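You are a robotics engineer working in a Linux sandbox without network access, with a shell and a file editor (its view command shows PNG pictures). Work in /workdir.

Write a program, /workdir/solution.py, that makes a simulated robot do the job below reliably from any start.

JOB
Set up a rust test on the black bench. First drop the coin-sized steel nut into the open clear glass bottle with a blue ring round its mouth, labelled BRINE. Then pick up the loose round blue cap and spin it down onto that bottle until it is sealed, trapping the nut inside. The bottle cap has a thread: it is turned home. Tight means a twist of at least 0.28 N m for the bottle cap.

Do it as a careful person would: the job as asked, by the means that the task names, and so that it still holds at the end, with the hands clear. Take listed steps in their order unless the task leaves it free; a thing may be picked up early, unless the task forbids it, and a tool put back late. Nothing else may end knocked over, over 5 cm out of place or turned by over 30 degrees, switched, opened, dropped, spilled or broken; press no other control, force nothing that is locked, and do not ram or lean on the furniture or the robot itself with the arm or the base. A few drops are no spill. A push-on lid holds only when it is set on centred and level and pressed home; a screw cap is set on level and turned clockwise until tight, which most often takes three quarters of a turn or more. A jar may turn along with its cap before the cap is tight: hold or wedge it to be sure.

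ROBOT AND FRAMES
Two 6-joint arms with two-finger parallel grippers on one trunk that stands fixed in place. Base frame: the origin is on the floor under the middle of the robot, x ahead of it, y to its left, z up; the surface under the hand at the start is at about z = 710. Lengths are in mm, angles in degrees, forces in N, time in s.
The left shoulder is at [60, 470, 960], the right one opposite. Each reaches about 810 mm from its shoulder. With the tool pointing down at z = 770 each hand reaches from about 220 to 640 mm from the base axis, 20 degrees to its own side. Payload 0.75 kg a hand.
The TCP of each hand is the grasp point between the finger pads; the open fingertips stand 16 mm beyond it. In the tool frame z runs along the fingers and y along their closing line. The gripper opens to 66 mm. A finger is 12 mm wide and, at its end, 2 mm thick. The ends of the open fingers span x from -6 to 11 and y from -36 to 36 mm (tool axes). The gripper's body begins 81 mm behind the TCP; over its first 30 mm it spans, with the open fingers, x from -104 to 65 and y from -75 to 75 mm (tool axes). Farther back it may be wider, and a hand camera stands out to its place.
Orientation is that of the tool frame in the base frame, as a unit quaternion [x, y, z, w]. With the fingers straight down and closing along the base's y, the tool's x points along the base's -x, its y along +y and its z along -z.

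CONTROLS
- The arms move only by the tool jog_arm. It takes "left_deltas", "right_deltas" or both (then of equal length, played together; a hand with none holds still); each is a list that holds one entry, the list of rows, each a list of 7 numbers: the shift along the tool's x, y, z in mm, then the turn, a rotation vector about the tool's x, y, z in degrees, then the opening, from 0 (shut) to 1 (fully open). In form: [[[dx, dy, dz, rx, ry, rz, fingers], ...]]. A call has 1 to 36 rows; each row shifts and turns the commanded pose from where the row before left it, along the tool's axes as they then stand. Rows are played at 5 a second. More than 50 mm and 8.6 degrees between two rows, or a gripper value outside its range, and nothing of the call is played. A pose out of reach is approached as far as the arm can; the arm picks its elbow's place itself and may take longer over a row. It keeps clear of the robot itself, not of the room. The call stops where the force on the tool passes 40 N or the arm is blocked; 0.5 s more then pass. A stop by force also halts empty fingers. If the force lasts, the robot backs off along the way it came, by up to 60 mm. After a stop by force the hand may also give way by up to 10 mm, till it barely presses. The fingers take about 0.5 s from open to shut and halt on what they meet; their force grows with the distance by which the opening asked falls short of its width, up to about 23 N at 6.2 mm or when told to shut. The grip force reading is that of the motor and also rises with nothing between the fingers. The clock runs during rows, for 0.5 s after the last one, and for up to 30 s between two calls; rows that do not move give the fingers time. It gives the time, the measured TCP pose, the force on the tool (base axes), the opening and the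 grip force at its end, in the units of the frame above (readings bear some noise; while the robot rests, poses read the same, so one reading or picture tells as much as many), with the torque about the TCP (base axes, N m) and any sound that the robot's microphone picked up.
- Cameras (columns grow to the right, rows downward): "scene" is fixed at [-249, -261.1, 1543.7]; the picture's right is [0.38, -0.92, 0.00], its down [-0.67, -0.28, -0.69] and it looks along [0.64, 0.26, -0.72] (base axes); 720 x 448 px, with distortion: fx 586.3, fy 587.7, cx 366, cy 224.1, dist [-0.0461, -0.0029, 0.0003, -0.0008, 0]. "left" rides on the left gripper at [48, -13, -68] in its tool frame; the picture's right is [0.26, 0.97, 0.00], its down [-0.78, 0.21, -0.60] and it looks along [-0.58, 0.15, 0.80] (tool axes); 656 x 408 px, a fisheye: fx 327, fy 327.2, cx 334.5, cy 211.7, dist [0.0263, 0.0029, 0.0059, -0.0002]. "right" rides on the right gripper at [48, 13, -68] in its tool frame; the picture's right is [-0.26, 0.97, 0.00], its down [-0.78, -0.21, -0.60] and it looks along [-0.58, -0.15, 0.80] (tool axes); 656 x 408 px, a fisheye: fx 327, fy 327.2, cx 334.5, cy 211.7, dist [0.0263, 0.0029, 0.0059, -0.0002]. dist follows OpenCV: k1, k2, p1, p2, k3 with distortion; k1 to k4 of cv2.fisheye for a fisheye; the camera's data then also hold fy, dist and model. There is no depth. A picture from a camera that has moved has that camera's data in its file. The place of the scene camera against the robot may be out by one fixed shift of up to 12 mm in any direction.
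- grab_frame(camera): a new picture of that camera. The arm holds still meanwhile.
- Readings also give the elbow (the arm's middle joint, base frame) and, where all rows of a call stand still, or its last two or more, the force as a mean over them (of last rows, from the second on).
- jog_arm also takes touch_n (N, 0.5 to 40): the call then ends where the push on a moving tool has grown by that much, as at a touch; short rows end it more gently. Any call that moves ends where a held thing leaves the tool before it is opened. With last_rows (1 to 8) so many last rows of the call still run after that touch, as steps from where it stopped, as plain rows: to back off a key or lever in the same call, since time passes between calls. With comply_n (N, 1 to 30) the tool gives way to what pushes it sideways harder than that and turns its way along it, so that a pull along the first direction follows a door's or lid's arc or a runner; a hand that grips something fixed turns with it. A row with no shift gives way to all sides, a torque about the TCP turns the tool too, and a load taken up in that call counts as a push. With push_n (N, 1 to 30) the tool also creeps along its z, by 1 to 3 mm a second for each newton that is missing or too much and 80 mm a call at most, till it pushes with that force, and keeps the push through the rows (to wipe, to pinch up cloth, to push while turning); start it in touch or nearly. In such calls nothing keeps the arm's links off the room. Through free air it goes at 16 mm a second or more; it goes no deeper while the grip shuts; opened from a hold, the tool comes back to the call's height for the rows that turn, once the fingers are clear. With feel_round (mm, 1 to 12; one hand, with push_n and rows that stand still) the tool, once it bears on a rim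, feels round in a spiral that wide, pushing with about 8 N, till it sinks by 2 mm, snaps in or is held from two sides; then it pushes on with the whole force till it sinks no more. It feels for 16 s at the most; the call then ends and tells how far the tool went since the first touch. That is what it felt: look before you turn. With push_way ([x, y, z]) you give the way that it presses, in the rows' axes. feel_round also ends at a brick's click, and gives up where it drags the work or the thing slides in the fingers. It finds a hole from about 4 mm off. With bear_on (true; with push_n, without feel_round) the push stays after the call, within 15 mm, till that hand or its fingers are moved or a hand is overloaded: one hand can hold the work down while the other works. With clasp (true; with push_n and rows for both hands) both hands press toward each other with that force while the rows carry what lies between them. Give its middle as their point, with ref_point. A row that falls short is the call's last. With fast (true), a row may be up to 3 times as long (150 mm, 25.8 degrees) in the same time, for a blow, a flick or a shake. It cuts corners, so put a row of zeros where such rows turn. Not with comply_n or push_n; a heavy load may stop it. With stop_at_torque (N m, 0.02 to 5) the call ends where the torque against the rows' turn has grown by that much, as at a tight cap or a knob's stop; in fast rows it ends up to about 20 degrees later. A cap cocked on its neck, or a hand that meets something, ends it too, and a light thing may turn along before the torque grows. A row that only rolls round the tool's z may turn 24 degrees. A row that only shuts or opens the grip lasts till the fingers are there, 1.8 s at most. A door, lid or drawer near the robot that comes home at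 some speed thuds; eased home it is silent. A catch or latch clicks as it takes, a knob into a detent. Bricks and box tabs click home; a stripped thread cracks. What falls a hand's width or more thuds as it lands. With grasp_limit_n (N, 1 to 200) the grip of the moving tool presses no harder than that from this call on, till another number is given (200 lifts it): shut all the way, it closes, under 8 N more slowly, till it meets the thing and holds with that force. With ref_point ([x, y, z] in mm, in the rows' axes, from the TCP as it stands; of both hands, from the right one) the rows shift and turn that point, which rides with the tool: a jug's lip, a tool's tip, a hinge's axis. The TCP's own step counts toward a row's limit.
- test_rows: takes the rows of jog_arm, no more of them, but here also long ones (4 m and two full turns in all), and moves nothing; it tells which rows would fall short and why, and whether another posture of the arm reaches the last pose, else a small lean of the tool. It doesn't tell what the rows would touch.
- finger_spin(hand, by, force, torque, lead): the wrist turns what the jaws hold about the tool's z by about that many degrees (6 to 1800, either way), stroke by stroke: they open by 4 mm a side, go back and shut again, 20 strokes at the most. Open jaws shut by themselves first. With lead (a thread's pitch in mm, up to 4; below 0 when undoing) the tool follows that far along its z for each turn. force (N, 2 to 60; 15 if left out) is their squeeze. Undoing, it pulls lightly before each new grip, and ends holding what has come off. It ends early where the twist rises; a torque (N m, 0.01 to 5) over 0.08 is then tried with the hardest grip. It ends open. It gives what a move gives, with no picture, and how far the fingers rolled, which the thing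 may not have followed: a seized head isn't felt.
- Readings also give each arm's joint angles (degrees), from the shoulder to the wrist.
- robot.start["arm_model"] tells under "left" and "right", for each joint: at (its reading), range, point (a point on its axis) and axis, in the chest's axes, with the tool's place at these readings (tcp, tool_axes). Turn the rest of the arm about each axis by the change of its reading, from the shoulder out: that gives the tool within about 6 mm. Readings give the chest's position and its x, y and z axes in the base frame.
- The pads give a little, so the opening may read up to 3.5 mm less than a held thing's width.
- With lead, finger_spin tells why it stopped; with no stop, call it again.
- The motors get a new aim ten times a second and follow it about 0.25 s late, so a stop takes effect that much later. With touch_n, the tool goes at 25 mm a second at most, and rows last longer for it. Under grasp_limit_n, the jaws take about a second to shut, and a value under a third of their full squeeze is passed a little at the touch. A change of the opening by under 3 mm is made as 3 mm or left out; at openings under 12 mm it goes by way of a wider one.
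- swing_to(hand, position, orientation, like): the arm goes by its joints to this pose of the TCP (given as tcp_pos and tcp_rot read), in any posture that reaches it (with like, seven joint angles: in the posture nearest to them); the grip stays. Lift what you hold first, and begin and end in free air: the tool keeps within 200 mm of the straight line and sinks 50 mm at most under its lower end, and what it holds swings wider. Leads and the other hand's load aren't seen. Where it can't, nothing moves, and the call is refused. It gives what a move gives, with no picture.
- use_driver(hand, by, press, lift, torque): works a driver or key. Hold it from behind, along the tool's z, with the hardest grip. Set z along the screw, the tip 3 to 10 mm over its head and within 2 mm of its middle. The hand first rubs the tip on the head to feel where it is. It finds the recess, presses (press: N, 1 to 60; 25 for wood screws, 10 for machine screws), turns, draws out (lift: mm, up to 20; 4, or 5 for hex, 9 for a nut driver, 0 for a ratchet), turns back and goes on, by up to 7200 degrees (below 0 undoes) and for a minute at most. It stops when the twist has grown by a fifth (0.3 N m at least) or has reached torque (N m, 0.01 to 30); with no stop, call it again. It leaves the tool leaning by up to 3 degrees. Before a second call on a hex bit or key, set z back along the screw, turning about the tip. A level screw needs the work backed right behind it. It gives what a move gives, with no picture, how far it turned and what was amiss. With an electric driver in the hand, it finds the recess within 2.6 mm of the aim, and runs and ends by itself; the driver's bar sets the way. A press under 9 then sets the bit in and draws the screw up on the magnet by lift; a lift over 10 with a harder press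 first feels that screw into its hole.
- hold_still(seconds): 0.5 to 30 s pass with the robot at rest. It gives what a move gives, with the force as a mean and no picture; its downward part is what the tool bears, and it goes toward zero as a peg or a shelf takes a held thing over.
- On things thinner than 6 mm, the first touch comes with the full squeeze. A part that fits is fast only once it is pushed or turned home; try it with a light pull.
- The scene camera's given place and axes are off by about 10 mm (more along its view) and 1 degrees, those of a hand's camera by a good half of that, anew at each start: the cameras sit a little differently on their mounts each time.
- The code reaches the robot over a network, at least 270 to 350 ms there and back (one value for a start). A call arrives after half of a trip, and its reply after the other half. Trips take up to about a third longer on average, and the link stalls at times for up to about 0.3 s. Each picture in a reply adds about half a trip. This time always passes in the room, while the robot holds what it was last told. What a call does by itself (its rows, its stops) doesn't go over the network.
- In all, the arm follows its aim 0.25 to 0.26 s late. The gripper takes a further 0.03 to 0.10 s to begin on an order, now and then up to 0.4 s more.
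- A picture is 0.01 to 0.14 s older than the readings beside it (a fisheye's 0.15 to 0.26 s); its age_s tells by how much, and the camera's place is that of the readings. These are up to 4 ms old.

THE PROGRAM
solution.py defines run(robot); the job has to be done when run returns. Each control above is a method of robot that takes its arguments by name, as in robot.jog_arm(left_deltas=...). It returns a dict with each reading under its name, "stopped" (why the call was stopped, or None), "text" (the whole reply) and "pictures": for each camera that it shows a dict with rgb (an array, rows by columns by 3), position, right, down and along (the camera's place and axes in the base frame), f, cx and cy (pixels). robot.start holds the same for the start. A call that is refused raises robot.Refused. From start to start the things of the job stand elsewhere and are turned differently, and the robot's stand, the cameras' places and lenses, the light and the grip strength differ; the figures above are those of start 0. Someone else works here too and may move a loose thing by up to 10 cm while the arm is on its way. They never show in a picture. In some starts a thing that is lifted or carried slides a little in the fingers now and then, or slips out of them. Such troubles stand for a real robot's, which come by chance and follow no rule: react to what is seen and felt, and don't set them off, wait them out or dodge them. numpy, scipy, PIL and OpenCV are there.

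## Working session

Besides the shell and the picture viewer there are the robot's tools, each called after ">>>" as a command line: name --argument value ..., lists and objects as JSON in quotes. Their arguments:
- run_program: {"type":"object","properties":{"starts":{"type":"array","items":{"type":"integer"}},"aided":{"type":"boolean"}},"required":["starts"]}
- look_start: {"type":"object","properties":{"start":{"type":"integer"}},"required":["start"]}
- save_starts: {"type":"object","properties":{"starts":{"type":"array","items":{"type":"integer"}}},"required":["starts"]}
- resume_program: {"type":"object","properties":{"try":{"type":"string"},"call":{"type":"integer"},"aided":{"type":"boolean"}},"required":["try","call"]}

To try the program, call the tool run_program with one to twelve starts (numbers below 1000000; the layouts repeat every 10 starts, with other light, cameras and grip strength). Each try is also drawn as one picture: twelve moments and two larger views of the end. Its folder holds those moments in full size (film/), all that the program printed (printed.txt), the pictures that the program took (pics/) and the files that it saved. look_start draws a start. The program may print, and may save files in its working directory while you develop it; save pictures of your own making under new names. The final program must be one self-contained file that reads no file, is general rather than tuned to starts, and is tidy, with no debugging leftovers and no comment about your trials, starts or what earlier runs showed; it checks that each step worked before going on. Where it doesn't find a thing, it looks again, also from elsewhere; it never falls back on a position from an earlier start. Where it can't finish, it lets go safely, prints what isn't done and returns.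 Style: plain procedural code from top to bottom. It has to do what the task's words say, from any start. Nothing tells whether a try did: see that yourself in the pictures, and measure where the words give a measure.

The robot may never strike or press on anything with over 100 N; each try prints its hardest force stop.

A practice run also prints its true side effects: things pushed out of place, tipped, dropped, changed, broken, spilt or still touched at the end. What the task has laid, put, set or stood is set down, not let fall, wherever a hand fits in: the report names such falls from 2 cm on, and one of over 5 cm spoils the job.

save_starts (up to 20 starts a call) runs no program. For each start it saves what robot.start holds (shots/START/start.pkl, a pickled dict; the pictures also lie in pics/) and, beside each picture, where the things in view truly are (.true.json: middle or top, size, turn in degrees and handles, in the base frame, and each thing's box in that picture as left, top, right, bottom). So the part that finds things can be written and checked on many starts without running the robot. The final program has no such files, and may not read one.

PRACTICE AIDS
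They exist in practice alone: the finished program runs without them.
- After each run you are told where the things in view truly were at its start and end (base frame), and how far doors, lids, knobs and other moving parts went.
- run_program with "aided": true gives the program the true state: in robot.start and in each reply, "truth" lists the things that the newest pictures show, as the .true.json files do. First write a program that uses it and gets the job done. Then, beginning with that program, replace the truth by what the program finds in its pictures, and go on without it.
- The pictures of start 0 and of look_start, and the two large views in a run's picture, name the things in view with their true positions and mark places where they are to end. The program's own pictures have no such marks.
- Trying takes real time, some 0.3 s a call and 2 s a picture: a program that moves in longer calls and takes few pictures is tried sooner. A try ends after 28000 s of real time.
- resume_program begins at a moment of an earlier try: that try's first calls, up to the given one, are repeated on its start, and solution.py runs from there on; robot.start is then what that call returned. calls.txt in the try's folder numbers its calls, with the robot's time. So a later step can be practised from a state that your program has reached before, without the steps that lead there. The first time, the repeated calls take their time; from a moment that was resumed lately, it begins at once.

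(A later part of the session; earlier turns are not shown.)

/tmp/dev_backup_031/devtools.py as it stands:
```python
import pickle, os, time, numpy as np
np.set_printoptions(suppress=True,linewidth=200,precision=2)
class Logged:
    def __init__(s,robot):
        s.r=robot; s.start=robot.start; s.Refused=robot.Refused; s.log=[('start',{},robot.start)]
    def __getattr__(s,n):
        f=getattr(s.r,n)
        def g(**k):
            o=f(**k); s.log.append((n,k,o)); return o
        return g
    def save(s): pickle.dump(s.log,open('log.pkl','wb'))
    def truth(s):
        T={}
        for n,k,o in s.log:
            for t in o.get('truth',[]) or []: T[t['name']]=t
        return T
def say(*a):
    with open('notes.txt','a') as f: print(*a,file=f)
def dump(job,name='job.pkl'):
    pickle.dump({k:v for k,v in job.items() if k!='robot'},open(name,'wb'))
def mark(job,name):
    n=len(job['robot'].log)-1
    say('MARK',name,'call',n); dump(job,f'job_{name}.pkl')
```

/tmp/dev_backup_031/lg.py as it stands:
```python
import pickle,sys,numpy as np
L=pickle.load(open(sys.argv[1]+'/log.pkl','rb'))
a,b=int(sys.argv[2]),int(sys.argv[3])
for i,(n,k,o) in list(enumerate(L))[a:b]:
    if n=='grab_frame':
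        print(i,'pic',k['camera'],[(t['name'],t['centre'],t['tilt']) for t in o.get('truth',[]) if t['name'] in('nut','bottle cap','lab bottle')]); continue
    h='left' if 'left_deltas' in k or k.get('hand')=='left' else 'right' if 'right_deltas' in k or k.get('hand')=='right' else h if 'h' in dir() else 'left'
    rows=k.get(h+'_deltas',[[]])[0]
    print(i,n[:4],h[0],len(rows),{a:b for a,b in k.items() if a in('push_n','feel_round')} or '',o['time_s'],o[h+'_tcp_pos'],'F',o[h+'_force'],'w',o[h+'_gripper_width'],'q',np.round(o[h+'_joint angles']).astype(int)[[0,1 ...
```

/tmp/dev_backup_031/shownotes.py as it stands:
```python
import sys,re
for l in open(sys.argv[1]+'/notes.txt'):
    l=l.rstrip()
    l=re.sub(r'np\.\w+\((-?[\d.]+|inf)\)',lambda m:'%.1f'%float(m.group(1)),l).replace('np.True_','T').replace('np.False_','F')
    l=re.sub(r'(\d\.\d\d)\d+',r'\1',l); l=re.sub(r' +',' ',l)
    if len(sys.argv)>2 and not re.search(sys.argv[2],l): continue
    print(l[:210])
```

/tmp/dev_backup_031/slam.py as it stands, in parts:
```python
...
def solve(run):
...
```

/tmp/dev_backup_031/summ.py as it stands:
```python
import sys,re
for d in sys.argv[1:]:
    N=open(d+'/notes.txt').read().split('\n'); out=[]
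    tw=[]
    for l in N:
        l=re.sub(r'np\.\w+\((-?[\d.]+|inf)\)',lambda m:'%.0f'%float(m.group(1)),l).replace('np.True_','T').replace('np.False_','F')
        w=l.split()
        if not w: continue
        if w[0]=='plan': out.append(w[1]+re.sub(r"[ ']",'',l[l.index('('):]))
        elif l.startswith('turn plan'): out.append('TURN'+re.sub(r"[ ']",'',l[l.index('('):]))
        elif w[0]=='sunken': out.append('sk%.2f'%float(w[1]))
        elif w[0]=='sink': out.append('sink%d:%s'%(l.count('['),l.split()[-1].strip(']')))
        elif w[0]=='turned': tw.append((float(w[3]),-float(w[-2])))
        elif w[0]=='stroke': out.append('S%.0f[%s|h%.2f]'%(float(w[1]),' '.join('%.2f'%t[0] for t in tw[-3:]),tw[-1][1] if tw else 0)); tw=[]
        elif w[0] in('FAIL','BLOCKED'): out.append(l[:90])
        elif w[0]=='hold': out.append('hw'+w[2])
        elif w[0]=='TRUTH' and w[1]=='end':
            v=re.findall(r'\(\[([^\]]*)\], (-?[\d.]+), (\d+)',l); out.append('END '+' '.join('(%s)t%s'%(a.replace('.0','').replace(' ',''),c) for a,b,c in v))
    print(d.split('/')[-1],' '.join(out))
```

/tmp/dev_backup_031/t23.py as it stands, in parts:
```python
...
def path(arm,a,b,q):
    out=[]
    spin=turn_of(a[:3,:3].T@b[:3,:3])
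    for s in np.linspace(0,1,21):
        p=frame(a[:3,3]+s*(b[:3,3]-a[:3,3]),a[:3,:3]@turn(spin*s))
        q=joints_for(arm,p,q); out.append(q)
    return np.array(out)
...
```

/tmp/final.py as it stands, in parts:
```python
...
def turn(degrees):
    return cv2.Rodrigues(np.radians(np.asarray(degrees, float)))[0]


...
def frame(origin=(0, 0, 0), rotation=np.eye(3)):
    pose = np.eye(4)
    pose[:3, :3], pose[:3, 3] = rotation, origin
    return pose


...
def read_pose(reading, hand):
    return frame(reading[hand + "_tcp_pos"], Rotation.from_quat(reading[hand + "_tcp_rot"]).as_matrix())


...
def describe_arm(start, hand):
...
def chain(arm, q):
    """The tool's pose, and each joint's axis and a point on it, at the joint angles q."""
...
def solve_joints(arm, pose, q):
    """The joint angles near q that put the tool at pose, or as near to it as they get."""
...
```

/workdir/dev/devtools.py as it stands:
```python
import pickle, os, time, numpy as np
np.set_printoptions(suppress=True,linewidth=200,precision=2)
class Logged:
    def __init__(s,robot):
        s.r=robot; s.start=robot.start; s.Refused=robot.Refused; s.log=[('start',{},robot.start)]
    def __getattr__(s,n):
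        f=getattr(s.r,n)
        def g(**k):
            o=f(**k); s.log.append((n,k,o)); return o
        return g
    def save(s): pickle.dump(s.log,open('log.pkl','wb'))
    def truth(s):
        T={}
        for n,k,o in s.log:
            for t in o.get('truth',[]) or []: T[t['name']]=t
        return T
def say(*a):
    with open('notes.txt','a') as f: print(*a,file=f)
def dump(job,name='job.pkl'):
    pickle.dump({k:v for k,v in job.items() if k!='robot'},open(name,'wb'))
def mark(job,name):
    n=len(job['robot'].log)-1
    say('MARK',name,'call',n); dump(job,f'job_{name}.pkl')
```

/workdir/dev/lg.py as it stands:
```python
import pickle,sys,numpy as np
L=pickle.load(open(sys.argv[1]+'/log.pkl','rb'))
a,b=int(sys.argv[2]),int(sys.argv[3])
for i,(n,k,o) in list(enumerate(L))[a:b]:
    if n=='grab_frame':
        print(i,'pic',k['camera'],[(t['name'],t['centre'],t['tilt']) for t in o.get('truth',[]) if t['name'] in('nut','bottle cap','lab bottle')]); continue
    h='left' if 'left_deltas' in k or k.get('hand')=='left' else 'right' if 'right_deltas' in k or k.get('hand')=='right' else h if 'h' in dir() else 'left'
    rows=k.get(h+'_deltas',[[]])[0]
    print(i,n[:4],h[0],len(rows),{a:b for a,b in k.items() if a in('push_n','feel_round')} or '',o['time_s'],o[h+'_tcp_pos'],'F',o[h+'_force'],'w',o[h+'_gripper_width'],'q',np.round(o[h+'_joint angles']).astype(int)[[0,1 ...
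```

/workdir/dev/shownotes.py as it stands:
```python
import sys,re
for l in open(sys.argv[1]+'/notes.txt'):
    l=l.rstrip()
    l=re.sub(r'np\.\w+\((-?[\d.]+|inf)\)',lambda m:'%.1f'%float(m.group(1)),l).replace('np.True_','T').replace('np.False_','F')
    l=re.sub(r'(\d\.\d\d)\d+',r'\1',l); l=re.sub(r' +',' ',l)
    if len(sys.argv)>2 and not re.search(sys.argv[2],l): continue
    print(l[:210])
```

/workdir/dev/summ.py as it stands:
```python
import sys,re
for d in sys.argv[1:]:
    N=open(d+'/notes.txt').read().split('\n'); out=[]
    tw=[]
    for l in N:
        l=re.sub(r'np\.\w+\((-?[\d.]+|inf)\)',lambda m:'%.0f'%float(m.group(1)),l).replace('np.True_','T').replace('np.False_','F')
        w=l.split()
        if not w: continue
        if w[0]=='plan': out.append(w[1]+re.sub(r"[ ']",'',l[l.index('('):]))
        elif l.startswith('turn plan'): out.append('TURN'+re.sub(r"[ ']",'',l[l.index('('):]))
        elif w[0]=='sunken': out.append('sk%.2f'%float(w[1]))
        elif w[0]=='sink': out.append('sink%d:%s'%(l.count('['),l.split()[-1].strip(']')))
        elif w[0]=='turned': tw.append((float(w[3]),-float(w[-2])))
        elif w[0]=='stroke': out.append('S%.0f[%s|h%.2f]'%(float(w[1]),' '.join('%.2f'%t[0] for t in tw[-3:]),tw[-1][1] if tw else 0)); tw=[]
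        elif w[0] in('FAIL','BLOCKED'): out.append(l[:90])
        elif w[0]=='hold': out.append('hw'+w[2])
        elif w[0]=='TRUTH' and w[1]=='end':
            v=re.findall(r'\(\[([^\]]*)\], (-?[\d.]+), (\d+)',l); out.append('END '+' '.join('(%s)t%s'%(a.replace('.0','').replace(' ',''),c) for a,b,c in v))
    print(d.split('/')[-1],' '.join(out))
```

```bash
cd /workdir && python3 dev/summ.py runs/033_start106; python3 dev/shownotes.py runs/033_start106 'bring|sink|started|held|TRUTH|MARK|plan|hold|stroke' ; sed -n 185,310p runs/032_start106/calls.txt | awk '{printf "%s:%s:%s ", $1,$2,substr($4,1,1)}'
```

```text
033_start106 nut(22,right,141,12,T) sk0.81 cap(19,left,-70,-14,T) sink9:9.3 sink7:-6.2 TURN(29,left,-20,-14,80,63) hw61.0 S119[0.09 0.11 0.13|h-0.00] S198[0.05 0.12 0.14|h0.06] S270[0.02 0.27 0.56|h0.43] END (458,36,718)t0 (441,24,846)t0 (441,24,780)t0
MARK cal call 85
plan nut (22.2, 'right', 141.3, 12, T)
TRUTH nut t=285 ('nut', ([443.0, 28.0, 718.0], 47.0, 0, [714.0, 722.0])) ('bottle cap', ([350.0, 120.0, 718.0], -90.0, 0, [710.0, 726.0])) ('lab bottle', ([432.0, 16.0, 780.0], 75.0, 0, [710.0, 850.0]))
MARK nut call 132
plan cap (18.9, 'left', -70.0, -14, T)
 held [-1.36 0.44 0. -0. -0. 20.93 14.69] 0.83 264
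 held [ 1.1 0.26 -2.08 -0.36 -2.91 20.93 14.69] 0.66 228
 bring False [ 1.1 0.26 -2.08] [-0.36 -2.91 0. ] [427.14 19.05 834.75 0. 0. 20.57 1.36] [427.32 19.25 896.11]
 held [ 0.58 0.26 0.23 -0.26 2.31 20.93 14.69] 0.66 205
 bring True [ 1.67 0.52 -1.82] [-0.62 -0.59 -0.01] [426.99 19.25 834.75 0. 0. 20.57 1.36] [427.69 19.3 869.71]
MARK over call 168
 sink [-0.4 -0.2 2.3] [-0.9 0.8 2.6] [-0.4 0.1 4.2] [ 1.9 -2.6 5.3] [ 0.8 -0.8 3.6] [-2. 0.6 -0.7] [ 1.6 -1.9 12.4] [-1.1 1.1 -0.9] [ 2.5 -0.8 9.3]
 held [-0.41 -0.11 -0.25 -0.37 -1.76 20.93 14.69] 0.70 229
 bring False [ 1.25 0.41 -2.07] [-0.99 -2.36 -0.01] [426.93 19.3 834.75 0. 0. 20.57 1.36] [427.72 20.15 895.62]
 held [ 0.28 0.2 0.28 -0.25 1.46 20.93 14.69] 0.66 205
 bring True [ 1.52 0.62 -1.78] [-1.24 -0.9 -0.02] [426.98 19.3 834.75 0. 0. 20.57 1.36] [427.27 19.6 868.72]
MARK over call 197
 sink [-0.2 0.3 2.1] [-0.7 -0. -1.2] [-1.2 -0.2 -1.3] [ 0.1 -2.4 -0.5] [ 0.1 -1.6 -1.7] [ 0.4 2. -8.4] [ 0.7 -1. -6.2]
 started [426.22 19.87 854.77] [9.0, -10.1, 3.6]
TRUTH on t=455 ('nut', ([460.0, 37.0, 718.0], 46.0, 0, [714.0, 722.0])) ('bottle cap', ([442.0, 25.0, 848.0], -79.0, 0, [840.0, 856.0])) ('lab bottle', ([442.0, 25.0, 780.0], 75.0, 0, [710.0, 850.0]))
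MARK on call 221
turn plan (29.3, 'left', -20.0, -14, 80, 63.0)
 hold width 61.0
MARK held call 244
 turned 15 twist 0.08 [437. 27.72 855.03] [11.1, -14.3, 8.4] 40.3 | holder [436.1, 22.0, 814.2] [5.0, 5.2, 19.6] 0.03 60.8
 turned 31 twist 0.09 [437.13 27.69 855.04] [13.6, -16.2, 8.2] 40.3 | holder [436.0, 22.1, 814.3] [4.8, 4.8, 19.7] -0.09 60.8
 turned 47 twist 0.09 [436.97 27.36 854.82] [-8.4, 11.0, 4.4] 40.3 | holder [436.0, 22.1, 814.3] [4.0, 4.6, 20.8] -0.04 60.8
 turned 63 twist 0.11 [436.92 27.53 854.65] [-11.7, 11.3, 5.9] 40.3 | holder [436.0, 22.0, 814.3] [4.8, 5.0, 20.0] 0.01 60.8
 turned 80 twist 0.13 [437.19 27.28 854.33] [-12.9, 13.5, 3.0] 40.3 | holder [436.0, 22.0, 814.3] [3.7, 3.2, 20.7] 0.0 60.8
stroke 119.48 False
 turned 15 twist 0.03 [435.68 28.16 856.14] [14.0, -16.6, 8.5] 40.3 | holder [435.9, 21.9, 814.3] [3.1, 2.0, 22.3] -0.02 60.8
 turned 31 twist 0.03 [435.66 28.67 855.95] [13.1, -14.7, 9.0] 40.3 | holder [435.9, 21.8, 814.3] [2.3, 2.4, 21.6] -0.03 60.8
 turned 46 twist 0.05 [436.21 28.94 855.76] [-8.8, 11.4, 7.1] 40.5 | holder [435.8, 21.8, 814.3] [2.3, 2.2, 22.5] -0.05 60.8
 turned 62 twist 0.12 [436.45 28.94 855.27] [-2.7, 3.5, 8.9] 40.3 | holder [435.7, 22.0, 814.3] [1.6, 0.9, 21.8] -0.12 60.8
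 turned 79 twist 0.14 [436.5 29.19 855.16] [-10.3, 12.4, 5.6] 40.3 | holder [435.5, 22.1, 814.4] [0.8, 2.7, 21.0] -0.06 60.8
stroke 198.25 False
 turned 15 twist 0.09 [434.68 28.8 855.25] [11.4, -15.0, 10.2] 40.3 | holder [435.8, 21.8, 814.3] [2.7, 1.7, 22.0] -0.05 60.6
 turned 30 twist 0.07 [434.95 29.34 855.04] [8.7, -9.5, 7.7] 40.3 | holder [435.7, 21.9, 814.4] [1.9, 1.3, 21.8] -0.07 60.6
 turned 46 twist 0.02 [435.57 29.6 854.65] [-9.0, 10.0, 8.0] 40.3 | holder [435.7, 21.9, 814.4] [2.4, 0.8, 22.9] 0.0 60.6
 turned 61 twist 0.27 [436.4 30.04 854.54] [9.4, -8.4, 12.9] 40.3 | holder [435.7, 21.8, 814.3] [1.5, 1.5, 22.9] -0.15 60.6
 turned 72 twist 0.56 [436.87 29.88 854.3 ] [3.5, -3.2, 10.8] 40.2 | holder [435.7, 21.9, 814.4] [1.3, 2.1, 21.2] -0.43 60.6
stroke 269.76 True
TRUTH tight t=641 ('nut', ([459.0, 36.0, 718.0], 46.0, 0, [714.0, 722.0])) ('bottle cap', ([441.0, 24.0, 846.0], 54.0, 0, [838.0, 854.0])) ('lab bottle', ([441.0, 24.0, 780.0], 75.0, 0, [710.0, 850.0]))
TRUTH end t=698 ('nut', ([458.0, 36.0, 718.0], 48.0, 0, [714.0, 722.0])) ('bottle cap', ([441.0, 24.0, 846.0], 56.0, 0, [838.0, 854.0])) ('lab bottle', ([441.0, 24.0, 780.0], 77.0, 0, [710.0, 850.0]))
185:393.2:j 186:394.6:j 187:396.1:j 188:397.5:h 189:397.8:g 190:400.3:j 191:401.7:j 192:403.1:j 193:404.6:j 194:406.0:j 195:407.4:j 196:408.9:j 197:410.3:j 198:411.7:j 199:413.6:j 200:415.4:j 201:417.2:j 202:419.0:j 203:420.9:j 204:422.7:j 205:425.2:j 206:427.6:j 207:429.0:h 208:430.4:h 209:431.9:h 210:433.3:h 211:434.7:h 212:436.1:h 213:437.5:h 214:438.9:h 215:440.4:h 216:441.8:h 217:442.1:g 218:445.7:j 219:448.1:j 220:449.6:j 221:451.0:j 222:452.4:j 223:453.9:j 224:455.3:j 225:456.7:j 226:458.1:j 227:459.6:j 228:461.0:j 229:462.4:j 230:463.9:h 231:464.2:g 232:466.8:j 233:468.2:j 234:469.6:j 235:471.0:j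 236:472.4:j 237:473.9:j 238:475.3:j 239:476.7:j 240:478.1:j 241:479.9:j 242:481.8:j 243:483.8:j 244:485.6:j 245:487.4:j 246:489.7:j 247:491.9:j 248:494.3:j 249:496.8:j 250:499.2:j 251:500.6:h 252:502.1:h 253:503.5:h 254:504.9:h 255:506.3:h 256:507.8:h 257:509.2:h 258:509.5:g 259:513.1:j 260:515.5:j 261:516.9:j 262:518.3:j 263:519.8:j 264:521.2:h 265:521.5:g 266:523.8:j 267:525.2:j 268:526.6:j 269:528.1:j 270:529.5:j 271:530.9:j 272:532.3:j 273:533.7:j 274:535.2:j 275:536.6:j 276:538.0:j 277:539.4:j 278:540.9:j 279:542.4:j 280:544.2:j 281:546.1:j 282:547.9:j 283:549.7:j 284:551.5:j 285:553.3:j 286:555.8:j 287:558.2:j 288:560.6:j 289:563.1:j 290:564.9:j 291:567.4:j 292:569.6:j 293:571.0:h 294:572.4:h 295:573.9:h 296:575.3:h 297:576.8:h 298:578.2:h 299:578.5:g 300:587.3:j 301:588.9:j 302:592.6:s 303:597.4:j 304:599.6:j 305:606.7:j 306:608.1:h 307:608.5:g 308:612.6:j 309:614.1:j 310:615.5:h 
```

```bash
cd /workdir && python3 dev/lg.py runs/033_start106 146 224 | cut -c1-230
```

```text
146 jog_ l 3  321.8 [349.1, 114.6, 741.8] F [-2.2, 3.5, 5.7] w 57.9 q [49, 35, 108, 13, 22, -28] 
147 jog_ l 3  323.2 [347.9, 115.6, 740.7] F [-4.8, 6.0, 3.8] w 57.9 q [49, 35, 108, 13, 22, -28] 
148 jog_ l 7  325.4 [346.7, 117.1, 730.6] F [-6.1, 6.5, 7.6] w 57.9 q [49, 36, 108, 14, 21, -29] 
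149 jog_ l 3  326.8 [349.1, 115.5, 731.4] F [1.4, -1.9, 3.1] w 57.9 q [49, 36, 108, 14, 21, -29] 
150 jog_ l 3  328.2 [347.9, 117.2, 730.8] F [-4.4, 4.3, 2.3] w 57.9 q [49, 36, 108, 14, 21, -29] 
151 jog_ l 3  329.7 [348.1, 116.2, 730.8] F [0.4, -1.3, 3.6] w 57.9 q [49, 37, 108, 14, 21, -30] 
152 hold l 0  331.1 [348.1, 116.3, 730.6] F [-0.3, -0.4, 2.7] w 57.9 q [49, 37, 108, 14, 21, -30] 
153 pic left [('nut', [443.0, 28.0, 718.0], 0), ('lab bottle', [432.0, 16.0, 780.0], 0), ('bottle cap', [350.0, 120.0, 718.0], 0)]
154 jog_ l 4  334.0 [347.9, 117.2, 730.5] F [-5.4, 5.7, 4.3] w 40.2 q [48, 37, 107, 14, 21, -30] 
155 hold l 0  335.4 [347.9, 117.2, 730.5] F [-5.0, 5.9, 3.6] w 40.2 q [48, 37, 107, 14, 21, -30] 
156 pic left [('nut', [443.0, 28.0, 718.0], 0), ('lab bottle', [432.0, 16.0, 780.0], 0), ('bottle cap', [350.0, 121.0, 718.0], 0)]
157 jog_ l 8  338.8 [345.0, 118.7, 752.1] F [8.2, -9.3, -10.3] w 40.2 q [49, 33, 108, 13, 25, -28] 
158 jog_ l 7  341.0 [346.2, 117.9, 760.6] F [8.2, -8.2, -8.6] w 40.2 q [49, 32, 108, 12, 26, -28] 
159 jog_ l 15  344.9 [345.5, 117.3, 898.9] F [0.4, -0.3, -8.9] w 40.2 q [48, 16, 103, 8, 47, -22] 
160 jog_ l 14  348.5 [426.8, 10.2, 909.3] F [-13.6, 17.7, -2.8] w 40.2 q [54, 40, 59, -7, 66, 40] 
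161 jog_ l 7  350.7 [424.9, 9.9, 904.0] F [-7.3, 9.1, 0.7] w 40.2 q [54, 41, 59, -7, 66, 40] 
162 hold l 0  352.1 [424.8, 9.9, 903.5] F [-5.5, 6.7, 0.9] w 40.2 q [54, 41, 59, -7, 66, 40] 
163 hold l 0  353.6 [424.9, 9.7, 903.3] F [-5.1, 6.8, 1.4] w 40.2 q [54, 41, 59, -7, 66, 40] 
164 pic left [('nut', [443.0, 28.0, 718.0], 0), ('lab bottle', [432.0, 16.0, 780.0], 0), ('bottle cap', [432.0, 16.0, 890.0], 0)]
165 jog_ l 11  357.6 [423.5, 9.9, 875.1] F [-13.7, 16.8, -0.5] w 40.2 q [54, 45, 57, -6, 67, 39] 
166 jog_ l 3  359.1 [424.9, 9.5, 876.3] F [-0.7, 0.5, -0.8] w 40.2 q [53, 45, 57, -6, 67, 39] 
167 hold l 0  360.5 [425.0, 9.5, 876.5] F [0.4, -0.2, -2.3] w 40.2 q [53, 45, 57, -6, 67, 39] 
168 pic left [('nut', [443.0, 28.0, 718.0], 0), ('lab bottle', [432.0, 16.0, 780.0], 0), ('bottle cap', [431.0, 16.0, 864.0], 3)]
169 jog_ l 5  363.5 [426.6, 10.5, 871.6] F [13.9, -17.7, 1.2] w 40.2 q [54, 44, 59, -8, 64, 40] 
170 jog_ l 3  364.9 [424.6, 9.7, 870.8] F [12.2, -15.7, -0.4] w 40.2 q [54, 44, 60, -7, 64, 40] 
171 jog_ l 3  366.4 [424.1, 9.8, 870.4] F [8.8, -11.2, -3.3] w 40.2 q [54, 44, 60, -7, 64, 40] 
172 jog_ l 3  367.8 [424.0, 9.5, 870.5] F [13.3, -15.6, -2.4] w 40.2 q [54, 44, 60, -7, 64, 40] 
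173 jog_ l 3  369.2 [423.5, 9.9, 870.8] F [4.3, -4.3, -6.7] w 40.2 q [54, 44, 60, -7, 64, 40] 
174 jog_ l 3  370.6 [423.4, 9.9, 871.6] F [11.1, -13.7, -4.3] w 40.2 q [54, 44, 60, -7, 64, 40] 
175 jog_ l 3  372.0 [424.1, 8.7, 874.8] F [16.1, -20.4, -1.6] w 40.2 q [54, 44, 60, -8, 64, 40] 
176 jog_ l 3  373.5 [423.6, 9.2, 875.1] F [14.7, -20.9, -1.8] w 40.2 q [54, 43, 60, -8, 63, 40] 
177 jog_ l 5  375.3 [423.1, 10.2, 875.4] F [1.4, -2.8, -2.4] w 40.2 q [54, 43, 60, -8, 64, 40] 
178 jog_ l 5  377.1 [423.6, 9.5, 877.0] F [-6.4, 9.0, -2.8] w 40.2 q [54, 43, 60, -8, 64, 40] 
179 jog_ l 5  379.0 [425.8, 6.9, 878.2] F [2.6, -4.1, 0.2] w 40.2 q [54, 43, 60, -8, 63, 40] 
180 jog_ l 6  381.0 [424.8, 8.6, 876.4] F [4.8, -8.3, 1.4] w 40.2 q [54, 43, 60, -8, 63, 40] 
181 jog_ l 5  382.8 [422.4, 10.7, 872.3] F [4.2, -6.0, -5.4] w 40.2 q [53, 42, 62, -5, 61, 29] 
182 jog_ l 7  385.1 [425.3, 6.9, 885.1] F [-13.0, 19.0, -1.3] w 40.2 q [55, 44, 58, -9, 66, 51] 
183 jog_ l 7  387.3 [423.3, 11.1, 872.0] F [14.6, -20.7, -2.5] w 40.2 q [53, 43, 61, -6, 63, 29] 
184 jog_ l 7  389.5 [426.3, 8.0, 881.9] F [-13.1, 18.5, -1.3] w 40.2 q [54, 44, 58, -9, 66, 51] 
185 jog_ l 8  392.0 [424.9, 8.9, 890.5] F [-1.1, 2.8, -6.7] w 40.2 q [55, 44, 56, -9, 68, 51] 
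186 jog_ l 7  394.2 [424.5, 7.2, 896.9] F [1.7, -2.3, -8.4] w 40.2 q [55, 44, 55, -9, 69, 50] 
187 jog_ l 5  396.0 [425.0, 10.1, 901.5] F [10.8, -15.9, -2.0] w 40.2 q [54, 42, 58, -8, 67, 40] 
188 hold l 0  397.4 [425.0, 10.2, 901.9] F [10.5, -15.4, -2.1] w 40.2 q [54, 42, 58, -8, 67, 40] 
189 hold l 0  398.9 [425.0, 10.4, 902.4] F [9.6, -14.3, -2.5] w 40.2 q [54, 42, 58, -8, 67, 40] 
190 hold l 0  400.3 [425.1, 10.4, 902.7] F [8.6, -13.8, -1.9] w 40.2 q [54, 42, 58, -8, 67, 40] 
191 pic left [('nut', [443.0, 28.0, 718.0], 0), ('lab bottle', [432.0, 16.0, 780.0], 0), ('bottle cap', [432.0, 16.0, 890.0], 1)]
192 jog_ l 11  404.8 [425.6, 6.8, 888.7] F [-14.0, 18.6, -1.4] w 40.2 q [54, 44, 57, -7, 67, 39] 
193 jog_ l 8  407.2 [423.4, 10.5, 876.3] F [-8.6, 11.8, 0.8] w 40.2 q [54, 44, 58, -7, 66, 39] 
194 jog_ l 3  408.6 [424.3, 9.7, 875.3] F [-12.9, 17.6, -0.3] w 40.2 q [54, 45, 57, -7, 67, 39] 
195 jog_ l 3  410.1 [424.5, 9.6, 875.4] F [0.6, -2.4, 0.5] w 40.2 q [54, 45, 57, -6, 67, 39] 
196 hold l 0  411.5 [424.6, 9.6, 875.4] F [1.1, -2.1, -0.3] w 40.2 q [54, 45, 57, -6, 67, 39] 
197 pic left [('nut', [443.0, 28.0, 718.0], 0), ('lab bottle', [432.0, 16.0, 780.0], 0), ('bottle cap', [431.0, 16.0, 863.0], 3)]
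198 jog_ l 3  414.2 [425.4, 10.0, 872.9] F [2.7, -2.9, 4.7] w 40.2 q [54, 45, 58, -7, 66, 39] 
199 jog_ l 3  415.6 [425.1, 10.7, 872.8] F [-6.8, 9.3, -3.0] w 40.2 q [54, 45, 58, -7, 66, 39] 
200 jog_ l 3  417.1 [425.0, 9.8, 873.2] F [-2.3, 3.3, -1.4] w 40.2 q [54, 45, 58, -7, 66, 39] 
201 jog_ l 3  418.5 [424.0, 8.8, 873.6] F [1.4, -1.1, -0.1] w 40.2 q [54, 45, 58, -7, 66, 39] 
202 jog_ l 3  419.9 [423.9, 8.6, 873.7] F [3.2, -3.2, -1.3] w 40.2 q [54, 45, 58, -7, 66, 39] 
203 jog_ l 3  421.4 [424.0, 8.7, 873.9] F [5.7, -9.2, -0.4] w 40.2 q [54, 45, 58, -7, 66, 40] 
204 jog_ l 3  422.8 [424.8, 9.1, 874.2] F [-1.0, 2.4, -2.8] w 40.2 q [54, 45, 58, -7, 66, 40] 
205 jog_ l 3  424.2 [425.3, 9.7, 874.4] F [-0.2, 1.6, -1.5] w 40.2 q [54, 45, 58, -8, 66, 40] 
206 jog_ l 3  425.6 [424.0, 9.5, 874.7] F [-4.6, 6.3, -2.7] w 40.2 q [54, 45, 58, -8, 66, 40] 
207 jog_ l 5  427.5 [423.4, 9.2, 871.5] F [13.9, -18.5, 2.6] w 40.2 q [54, 44, 59, -8, 64, 40] 
208 jog_ l 5  429.3 [422.9, 9.0, 871.4] F [-12.5, 18.2, -0.9] w 40.2 q [54, 44, 60, -8, 64, 40] 
209 jog_ l 5  431.1 [424.1, 6.9, 872.2] F [-7.8, 11.4, 2.3] w 40.2 q [54, 44, 59, -8, 64, 40] 
210 jog_ l 6  433.1 [424.1, 7.6, 871.0] F [4.8, -8.1, 5.8] w 40.2 q [54, 44, 60, -8, 64, 40] 
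211 jog_ l 5  435.0 [424.8, 11.8, 864.5] F [13.0, -16.6, 0.0] w 40.2 q [53, 44, 62, -6, 62, 29] 
212 jog_ l 6  437.0 [424.8, 8.3, 866.6] F [-3.7, 6.1, 2.9] w 40.2 q [54, 44, 61, -8, 62, 40] 
213 jog_ l 8  439.4 [423.4, 9.9, 861.5] F [-11.2, 16.3, 3.0] w 40.2 q [54, 44, 61, -8, 62, 40] 
214 jog_ l 8  441.8 [424.2, 11.4, 862.0] F [8.1, -11.4, 5.2] w 40.2 q [52, 43, 64, -3, 59, 18] 
215 jog_ l 8  444.3 [425.4, 12.5, 862.1] F [9.0, -10.1, 3.6] w 40.2 q [51, 42, 65, 2, 58, -7] 
216 jog_ l 8  446.7 [425.5, 12.7, 862.2] F [14.5, -17.0, 2.0] w 40.2 q [51, 42, 65, 2, 58, -7] 
217 jog_ l 4  448.5 [425.1, 13.0, 862.3] F [-3.0, 3.7, -5.5] w 65.9 q [51, 42, 65, 2, 58, -7] 
218 jog_ l 8  450.9 [426.8, 13.1, 884.2] F [0.1, -0.9, -8.6] w 65.9 q [51, 41, 62, 2, 62, -7] 
219 jog_ l 7  453.2 [424.6, 14.5, 895.0] F [16.9, -20.5, -1.1] w 65.9 q [51, 40, 62, 2, 63, -7] 
220 hold l 0  454.6 [424.5, 14.6, 895.3] F [14.0, -18.1, -0.8] w 65.9 q [51, 40, 62, 2, 63, -7] 
221 pic left [('nut', [460.0, 37.0, 718.0], 0), ('lab bottle', [442.0, 25.0, 780.0], 0), ('bottle cap', [442.0, 25.0, 848.0], 0)]
222 jog_ l 31  464.1 [304.7, 292.2, 1015.0] F [9.1, -7.6, 1.5] w 65.9 q [35, -13, 113, 1, 76, 38] 
223 jog_ r 4  465.7 [301.4, -303.4, 1012.0] F [-0.2, 0.8, 0.3] w 65.9 q [35, -12, 112, 0, 79, 35] 
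```

```bash
cd /workdir && cat > dev/t31.py <<'EOF'
import sys,pickle,numpy as np
exec(open('/workdir/dev/head.py').read())
d,h,a,b=sys.argv[1],sys.argv[2],int(sys.argv[3]),int(sys.argv[4])
L=pickle.load(open(d+'/log.pkl','rb'))
arm=describe_arm(L[0][2],h)
cmd=read_pose(L[0][2],h)
np.set_printoptions(suppress=True,linewidth=220,precision=2,formatter={'float':lambda v:'%6.2f'%v})
prevq=None;prevc=None
for i,(n,k,o) in enumerate(L):
    if n=='grab_frame' or i==0: continue
    if n=='swing_to' and k['hand']==h: cmd=frame(k['position'],Rotation.from_quat(k['orientation']).as_matrix())
    for r in k.get(h+'_deltas',[[]])[0]: cmd=cmd@frame(r[:3],turn(r[3:6]))
    if not a<=i<b: continue
    q=solve_joints(arm,read_pose(o,h),np.array(o[h+'_joint angles'])[JOINTS])
    c=solve_joints(arm,cmd,q)
    tool,axes,points=chain(arm,q)
    tau=np.cross(axes,tool[:3,3]-points)@np.array(o[h+'_force'])/1000+axes@np.array(o[h+'_moment'])
    if prevq is not None: print(i,n[:4],'dc',(c-prevc)[:3],'dq',(q-prevq)[:3],'lag',(c-q)[:3],'tau/K',(-tau/STIFFNESS)[:3],'z%.1f'%o[h+'_tcp_pos'][2])
    prevq,prevc=q,c
EOF
python3 dev/t31.py runs/033_start106 left 156 216
```

```text
158 jog_ dc [ -0.12  -1.12  -0.00] dq [ -0.04  -1.23   0.19] lag [ -0.23  -1.69   0.55] tau/K [  0.15  -0.50   0.88] z760.6
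159 jog_ dc [ -0.09 -16.66  -5.74] dq [ -0.06 -16.45  -5.37] lag [ -0.26  -1.90   0.18] tau/K [  0.03  -1.05  -0.77] z898.9
160 jog_ dc [  5.47  26.59 -43.41] dq [  5.20  24.82 -43.63] lag [  0.00  -0.14   0.41] tau/K [  0.05  -0.72  -2.03] z909.3
161 jog_ dc [  0.09   0.91  -0.11] dq [  0.10   0.59  -0.19] lag [ -0.01   0.18   0.49] tau/K [ -0.02  -0.04  -0.84] z904.0
162 hold dc [  0.00   0.00  -0.00] dq [  0.01   0.14  -0.18] lag [ -0.01   0.05   0.67] tau/K [ -0.04   0.05  -0.56] z903.5
163 hold dc [ -0.00  -0.00   0.00] dq [  0.00   0.06  -0.08] lag [ -0.02  -0.02   0.74] tau/K [  0.03   0.11  -0.51] z903.3
165 jog_ dc [ -0.51   3.59  -2.05] dq [ -0.31   3.40  -1.28] lag [ -0.22   0.18  -0.03] tau/K [ -0.06  -0.58  -1.88] z875.1
166 jog_ dc [ -0.01  -1.08  -0.04] dq [ -0.15   0.09  -0.39] lag [ -0.09  -0.99   0.32] tau/K [ -0.03  -0.17  -0.18] z876.3
167 hold dc [  0.00   0.00  -0.00] dq [  0.02  -0.06   0.09] lag [ -0.11  -0.93   0.23] tau/K [  0.05  -0.40  -0.25] z876.5
169 jog_ dc [  0.60  -1.26   3.20] dq [  0.33  -0.57   2.29] lag [  0.17  -1.62   1.14] tau/K [ -0.02   0.69   2.01] z871.6
170 jog_ dc [  0.05  -0.19  -0.02] dq [  0.11  -0.09   0.31] lag [  0.11  -1.72   0.81] tau/K [ -0.04   0.35   1.60] z870.8
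171 jog_ dc [  0.03  -0.21  -0.04] dq [  0.04   0.06  -0.05] lag [  0.10  -1.98   0.82] tau/K [ -0.02  -0.16   0.92] z870.4
172 jog_ dc [  0.03  -0.23  -0.05] dq [  0.05  -0.02   0.04] lag [  0.07  -2.19   0.73] tau/K [  0.15   0.09   1.49] z870.5
173 jog_ dc [  0.02  -0.22  -0.05] dq [  0.02  -0.04  -0.00] lag [  0.08  -2.36   0.69] tau/K [  0.10  -0.89  -0.13] z870.8
174 jog_ dc [  0.02  -0.19  -0.04] dq [  0.01  -0.06  -0.05] lag [  0.08  -2.50   0.70] tau/K [  0.05  -0.33   1.00] z871.6
175 jog_ dc [  0.01  -0.15  -0.03] dq [  0.08  -0.46   0.37] lag [  0.01  -2.19   0.30] tau/K [  0.01   0.27   1.98] z874.8
176 jog_ dc [ -0.00   0.02   0.01] dq [  0.01  -0.19   0.29] lag [  0.00  -1.97   0.02] tau/K [ -0.22   0.23   1.93] z875.1
177 jog_ dc [ -0.04   0.65   0.05] dq [ -0.02  -0.04  -0.04] lag [ -0.02  -1.29   0.12] tau/K [ -0.10  -0.37  -0.05] z875.4
178 jog_ dc [ -0.02   0.21   0.05] dq [  0.01  -0.00  -0.28] lag [ -0.04  -1.08   0.45] tau/K [  0.09  -0.75  -1.29] z877.0
179 jog_ dc [ -0.03   0.12   0.21] dq [ -0.01   0.05  -0.18] lag [ -0.06  -1.01   0.83] tau/K [ -0.06   0.04   0.32] z878.2
180 jog_ dc [ -0.02  -0.00   0.27] dq [ -0.02  -0.00   0.28] lag [ -0.05  -1.01   0.83] tau/K [ -0.23   0.40   0.92] z876.4
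181 jog_ dc [ -0.79  -2.01   1.91] dq [ -0.66  -0.79   2.17] lag [ -0.19  -2.23   0.57] tau/K [ -0.07  -0.62   0.16] z872.3
182 jog_ dc [  1.46   3.41  -4.75] dq [  1.24   1.01  -4.20] lag [  0.02   0.18   0.02] tau/K [  0.24  -0.63  -1.98] z885.1
183 jog_ dc [ -1.47  -2.76   3.59] dq [ -1.29  -0.39   3.00] lag [ -0.16  -2.19   0.61] tau/K [ -0.23   0.13   1.87] z872.0
184 jog_ dc [  1.50   2.80  -3.52] dq [  1.17   0.88  -3.34] lag [  0.17  -0.27   0.44] tau/K [  0.19  -0.64  -1.96] z881.9
185 jog_ dc [  0.01  -1.89  -1.90] dq [  0.15  -0.09  -1.60] lag [  0.02  -2.07   0.15] tau/K [  0.14  -1.09  -0.88] z890.5
186 jog_ dc [ -0.16  -0.78  -0.32] dq [ -0.02  -0.26  -0.75] lag [ -0.12  -2.58   0.57] tau/K [ -0.02  -1.27  -0.61] z896.9
187 jog_ dc [ -0.60  -1.56   2.67] dq [ -0.61  -1.64   2.18] lag [ -0.12  -2.51   1.07] tau/K [ -0.22  -0.06   1.27] z901.5
188 hold dc [  0.00   0.00  -0.00] dq [ -0.01  -0.04  -0.01] lag [ -0.11  -2.47   1.08] tau/K [ -0.21  -0.09   1.21] z901.9
189 hold dc [  0.00   0.00  -0.00] dq [ -0.01  -0.06   0.01] lag [ -0.10  -2.41   1.07] tau/K [ -0.22  -0.17   1.06] z902.4
190 hold dc [  0.00   0.00  -0.00] dq [ -0.01  -0.13   0.21] lag [ -0.09  -2.28   0.86] tau/K [ -0.29  -0.09   1.05] z902.7
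192 jog_ dc [ -0.23   3.90  -1.12] dq [ -0.20   1.92  -0.98] lag [ -0.13  -0.30   0.73] tau/K [  0.08  -0.61  -1.97] z888.7
193 jog_ dc [ -0.04   0.97   0.75] dq [ -0.08   0.67   0.96] lag [ -0.10  -0.00   0.52] tau/K [  0.10  -0.13  -1.06] z876.3
194 jog_ dc [  0.00  -0.02  -0.01] dq [  0.03   0.36  -0.46] lag [ -0.13  -0.38   0.97] tau/K [  0.13  -0.59  -1.91] z875.3
195 jog_ dc [  0.00  -0.73  -0.01] dq [ -0.07   0.05  -0.13] lag [ -0.05  -1.15   1.08] tau/K [ -0.16   0.07   0.17] z875.4
196 hold dc [ -0.00  -0.00   0.00] dq [ -0.01   0.02  -0.03] lag [ -0.04  -1.17   1.11] tau/K [ -0.07  -0.06   0.09] z875.4
198 jog_ dc [  0.08   1.08   0.01] dq [  0.03   0.04   0.46] lag [  0.01  -0.12   0.66] tau/K [  0.06   0.82   0.79] z872.9
199 jog_ dc [  0.06  -1.08  -0.02] dq [ -0.04  -0.11   0.22] lag [  0.11  -1.09   0.43] tau/K [  0.06  -0.70  -1.23] z872.8
200 jog_ dc [  0.07  -0.11  -0.00] dq [  0.03   0.07  -0.20] lag [  0.15  -1.27   0.63] tau/K [  0.04  -0.36  -0.53] z873.2
201 jog_ dc [  0.06  -0.07   0.01] dq [  0.16  -0.04   0.02] lag [  0.06  -1.30   0.62] tau/K [  0.08  -0.07   0.03] z873.6
202 jog_ dc [  0.04  -0.04   0.01] dq [  0.02   0.02  -0.06] lag [  0.07  -1.36   0.69] tau/K [  0.10  -0.17   0.17] z873.7
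203 jog_ dc [  0.04  -0.03   0.01] dq [ -0.03  -0.07   0.10] lag [  0.14  -1.32   0.60] tau/K [ -0.20   0.13   0.81] z873.9
204 jog_ dc [  0.04  -0.02   0.01] dq [  0.05   0.10  -0.23] lag [  0.13  -1.44   0.85] tau/K [  0.10  -0.45  -0.44] z874.2
205 jog_ dc [  0.04  -0.01   0.02] dq [  0.06  -0.16   0.30] lag [  0.11  -1.29   0.56] tau/K [  0.13  -0.21  -0.20] z874.4
206 jog_ dc [  0.03  -0.00   0.02] dq [  0.09   0.03  -0.15] lag [  0.04  -1.32   0.73] tau/K [  0.03  -0.55  -0.86] z874.7
207 jog_ dc [  0.20  -0.79   1.95] dq [  0.14  -0.58   1.85] lag [  0.10  -1.53   0.83] tau/K [ -0.08   0.94   2.23] z871.5
208 jog_ dc [ -0.04   1.10   0.23] dq [  0.06  -0.15   0.33] lag [  0.00  -0.28   0.73] tau/K [  0.23  -0.62  -1.94] z871.4
209 jog_ dc [ -0.10   0.25  -0.43] dq [  0.03   0.15  -0.36] lag [ -0.12  -0.18   0.66] tau/K [  0.16  -0.03  -1.03] z872.2
210 jog_ dc [ -0.13   0.06   0.36] dq [ -0.04   0.06   0.10] lag [ -0.21  -0.18   0.92] tau/K [ -0.19   1.13   1.38] z871.0
211 jog_ dc [ -0.83  -2.10   2.11] dq [ -0.96  -0.49   2.10] lag [ -0.08  -1.79   0.93] tau/K [ -0.01   0.49   1.81] z864.5
212 jog_ dc [  0.99   2.06  -1.59] dq [  0.74   0.37  -0.95] lag [  0.17  -0.09   0.29] tau/K [  0.16   0.20  -0.43] z866.6
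213 jog_ dc [ -0.01   0.85   0.55] dq [  0.12   0.40   0.16] lag [  0.04   0.35   0.68] tau/K [  0.21   0.10  -1.27] z861.5
214 jog_ dc [ -1.69  -2.74   3.68] dq [ -1.63  -1.71   3.16] lag [ -0.02  -0.68   1.19] tau/K [ -0.11   1.19   1.80] z862.0
215 jog_ dc [ -1.80  -0.37   0.70] dq [ -1.74  -0.25   0.48] lag [ -0.08  -0.80   1.41] tau/K [  0.12   0.94   1.62] z862.1
```

```bash
cd /workdir && ls runs/*/log.pkl | sed 's/runs.//;s/.log.pkl//' | tr '\n' ' '; cat > dev/t32.py <<'EOF'
import sys,pickle,numpy as np
exec(open('/workdir/dev/head.py').read())
def series(d,h):
    L=pickle.load(open(d+'/log.pkl','rb'))
    arm=describe_arm(L[0][2],h); cmd=read_pose(L[0][2],h); out=[]
    q=arm['q']; c=q.copy()
    for i,(n,k,o) in enumerate(L):
        if n=='grab_frame' or i==0: continue
        if n=='swing_to' and k['hand']==h: cmd=frame(k['position'],Rotation.from_quat(k['orientation']).as_matrix())
        rows=k.get(h+'_deltas',[[]])[0]; path=[]
        for r in rows: cmd=cmd@frame(r[:3],turn(r[3:6])); path.append(cmd)
        q1=solve_joints(arm,read_pose(o,h),np.array(o[h+'_joint angles'])[JOINTS])
        c1=solve_joints(arm,cmd,q1)
        cm=solve_joints(arm,path[int(len(path)*0.6)],(q+q1)/2) if len(path)>2 else c
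        tool,axes,points=chain(arm,q1)
        tau=np.cross(axes,tool[:3,3]-points)@np.array(o[h+'_force'])/1000+axes@np.array(o[h+'_moment'])
        out.append(dict(i=i,n=n,rows=len(rows),q0=q,q=q1,c0=c,c=c1,cm=cm,stopped=o['stopped'],tool=tool,points=points,axes=axes,tau=tau,t=o['time_s']))
        q,c=q1,c1
    return out
if __name__=='__main__':
    D={}
    for d in sys.argv[1:]:
        for h in HANDS: D[d,h]=series(d,h)
    pickle.dump(D,open('/tmp/series.pkl','wb'))
EOF
python3 dev/t32.py runs/025_* runs/029_* runs/033_* && cat > dev/t33.py <<'EOF'
import pickle,numpy as np
np.set_printoptions(suppress=True,linewidth=220,precision=2,formatter={'float':lambda v:'%5.2f'%v})
D=pickle.load(open('/tmp/series.pkl','rb'))
for (d,h),S in D.items():
    out=[]
    for j in (0,1,2):
        X,Y=[],[]
        for s in S:
            if s['stopped'] or s['n']=='swing_to': break
            dq=s['q'][j]-s['q0'][j]; late=s['c'][j]-s['cm'][j]
            if s['rows']>3 and abs(dq)>1 and dq*late>0 and abs(late)>0.3:
                w=s['tool'][:3,3]-200*s['tool'][:3,2]
                lever=np.linalg.norm(w[:2]-s['points'][j][:2])/400-1 if j else 0
                X.append([1,lever,np.sign(dq),np.sign(dq)*lever]);Y.append((s['c']-s['q'])[j])
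        X,Y=np.array(X),np.array(Y)
        b=np.linalg.solve(X.T@X+np.diag([0,0.01,0,0.01]),X.T@Y)
        out.append('%s n%d sd%.2f'%(b[[0,2]] if j==0 else b,len(Y),np.std(Y-X@b)))
    print(d[5:],h[0],*out)
EOF
python3 dev/t33.py
```

```text
002_start0 003_start0 004_start0 004_start2 005_start0 007_start1 008_start1 009_start1 010_start1 011_start1 012_start1 013_start1 014_start1 015_start4 016_start4 017_start4 018_start4 019_start4 020_start4 021_start1 021_start4 021_start8 022_start0 022_start2 022_start3 022_start5 022_start6 022_start7 022_start9 024_start3 024_start5 024_start9 025_start13 025_start14 025_start15 025_start16 025_start24 025_start25 026_start4 027_start0 027_start4 028_start0 028_start4 029_start10 029_start11 029_start12 029_start17 029_start18 029_start19 029_start20 029_start21 030_start22 030_start23 030_start27 030_start34 031_start26 031_start30 031_start32 031_start35 031_start44 033_start106 025_start13 l [ 0.03  0.11] n13 sd0.10 [-0.39 -1.43  1.05  0.43] n18 sd0.13 [ 0.69  1.74  0.10 -1.13] n18 sd0.31
025_start13 r [ 0.10  0.06] n15 sd0.10 [-0.36 -1.69  1.11  0.81] n22 sd0.18 [ 0.19  1.48 -0.61 -3.08] n19 sd0.25
025_start14 l [ 0.05  0.08] n13 sd0.11 [-0.14 -1.31  0.97  0.82] n20 sd0.14 [-0.32 -0.54 -0.09 -1.28] n16 sd0.18
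025_start14 r [ 0.07  0.06] n14 sd0.11 [-0.42 -1.57  1.10  0.75] n20 sd0.09 [-0.09 -0.95 -0.14 -1.79] n18 sd0.21
025_start15 l [ 0.12  0.08] n15 sd0.08 [-0.21 -0.67  0.88  0.00] n21 sd0.38 [ 0.40  1.29  0.36 -0.26] n16 sd0.34
025_start15 r [ 0.08  0.08] n13 sd0.12 [-0.35 -1.66  1.03  0.26] n20 sd0.14 [ 0.45  1.23  0.26 -0.50] n18 sd0.23
025_start16 l [ 0.04  0.05] n15 sd0.08 [-0.17 -0.41  0.86 -0.08] n20 sd0.32 [-0.22 -0.72  0.45  0.44] n19 sd0.27
025_start16 r [ 0.05  0.12] n14 sd0.13 [-0.32 -1.29  1.01  1.14] n22 sd0.13 [-0.18 -0.65  0.06 -1.13] n18 sd0.18
025_start24 l [ 0.02  0.09] n13 sd0.11 [-0.48 -1.71  1.05  0.78] n20 sd0.12 [ 0.68  1.58  0.01 -1.09] n16 sd0.25
025_start24 r [ 0.11  0.06] n14 sd0.09 [-0.39 -1.82  1.24  0.56] n20 sd0.19 [ 1.02  2.43 -0.14 -2.11] n17 sd0.35
025_start25 l [-0.02  0.10] n15 sd0.10 [-0.15 -0.99  0.99 -0.02] n25 sd0.49 [ 0.35  0.80  0.32 -0.52] n22 sd0.34
025_start25 r [ 0.11  0.02] n13 sd0.16 [-0.15 -1.08  0.96  0.64] n19 sd0.14 [ 0.27  1.00  0.41 -0.27] n18 sd0.20
029_start10 l [-0.02  0.09] n10 sd0.11 [ 0.01 -1.45  0.96  0.53] n10 sd0.11 [-0.11  0.02 -0.19 -1.86] n10 sd0.22
029_start10 r [-0.03  0.09] n19 sd0.10 [-0.56 -1.53  1.01  0.69] n36 sd0.15 [ 0.33  0.67  0.32 -0.64] n24 sd0.16
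029_start11 l [-0.01  0.10] n13 sd0.07 [-0.03 -1.23  0.99  0.89] n19 sd0.16 [-0.42 -0.86  0.19 -0.53] n16 sd0.22
029_start11 r [-0.01  0.10] n13 sd0.08 [-0.31 -1.96  0.98  0.67] n25 sd0.13 [ 0.60  1.75 -0.11 -1.62] n21 sd0.25
029_start12 l [ 0.03  0.03] n10 sd0.21 [ 0.11 -1.24  0.99  0.40] n10 sd0.13 [ 0.02  0.29  0.01 -0.91] n10 sd0.16
029_start12 r [ 0.01  0.17] n18 sd0.09 [-0.47 -1.69  1.11  0.49] n32 sd0.16 [ 0.27  0.44 -0.42 -2.51] n22 sd0.22
029_start17 l [ 0.01  0.08] n10 sd0.06 [ 0.13 -1.42  0.98  0.73] n10 sd0.06 [ 0.06  0.98  0.48  0.06] n10 sd0.18
029_start17 r [ 0.03  0.10] n17 sd0.13 [-0.42 -1.61  1.12  0.73] n31 sd0.12 [ 0.54  1.72  0.27 -0.75] n21 sd0.19
029_start18 l [-0.01  0.07] n13 sd0.10 [-0.27 -1.69  1.10  0.54] n19 sd0.15 [ 0.24  0.70  0.14 -0.95] n16 sd0.25
029_start18 r [ 0.10  0.07] n14 sd0.10 [-0.26 -1.20  1.00  0.59] n20 sd0.14 [-0.31 -0.75  0.41  0.06] n17 sd0.21
029_start19 l [-0.04  0.12] n14 sd0.10 [-0.05 -0.61  0.86  0.21] n22 sd0.45 [-0.03 -0.02  0.21 -0.53] n20 sd0.38
029_start19 r [ 0.01  0.11] n13 sd0.09 [-0.42 -1.43  1.02  0.71] n20 sd0.09 [ 0.14  0.46  0.27 -0.36] n18 sd0.15
029_start20 l [ 0.09  0.05] n10 sd0.15 [ 0.04 -1.03  0.92  0.59] n10 sd0.09 [-0.21  0.37  0.05 -0.97] n10 sd0.15
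029_start20 r [-0.04  0.12] n18 sd0.08 [-0.56 -1.51  1.00  0.49] n31 sd0.12 [ 0.57  0.91  0.38 -0.20] n23 sd0.16
029_start21 l [ 0.06  0.11] n13 sd0.10 [-0.41 -1.93  1.09  0.14] n19 sd0.19 [ 0.48  0.68 -0.78 -3.29] n16 sd0.27
029_start21 r [-0.03  0.10] n14 sd0.12 [-0.21 -1.40  0.99  0.85] n20 sd0.14 [-0.12 -0.05  0.39 -0.06] n18 sd0.25
033_start106 l [ 0.02  0.09] n15 sd0.12 [-0.46 -1.19  0.94 -0.13] n21 sd0.34 [ 0.29  0.08 -0.14 -1.51] n21 sd0.31
033_start106 r [ 0.16  0.03] n14 sd0.15 [-0.39 -1.46  1.08  0.76] n20 sd0.16 [ 0.21  0.59  0.45  0.71] n19 sd0.33
```

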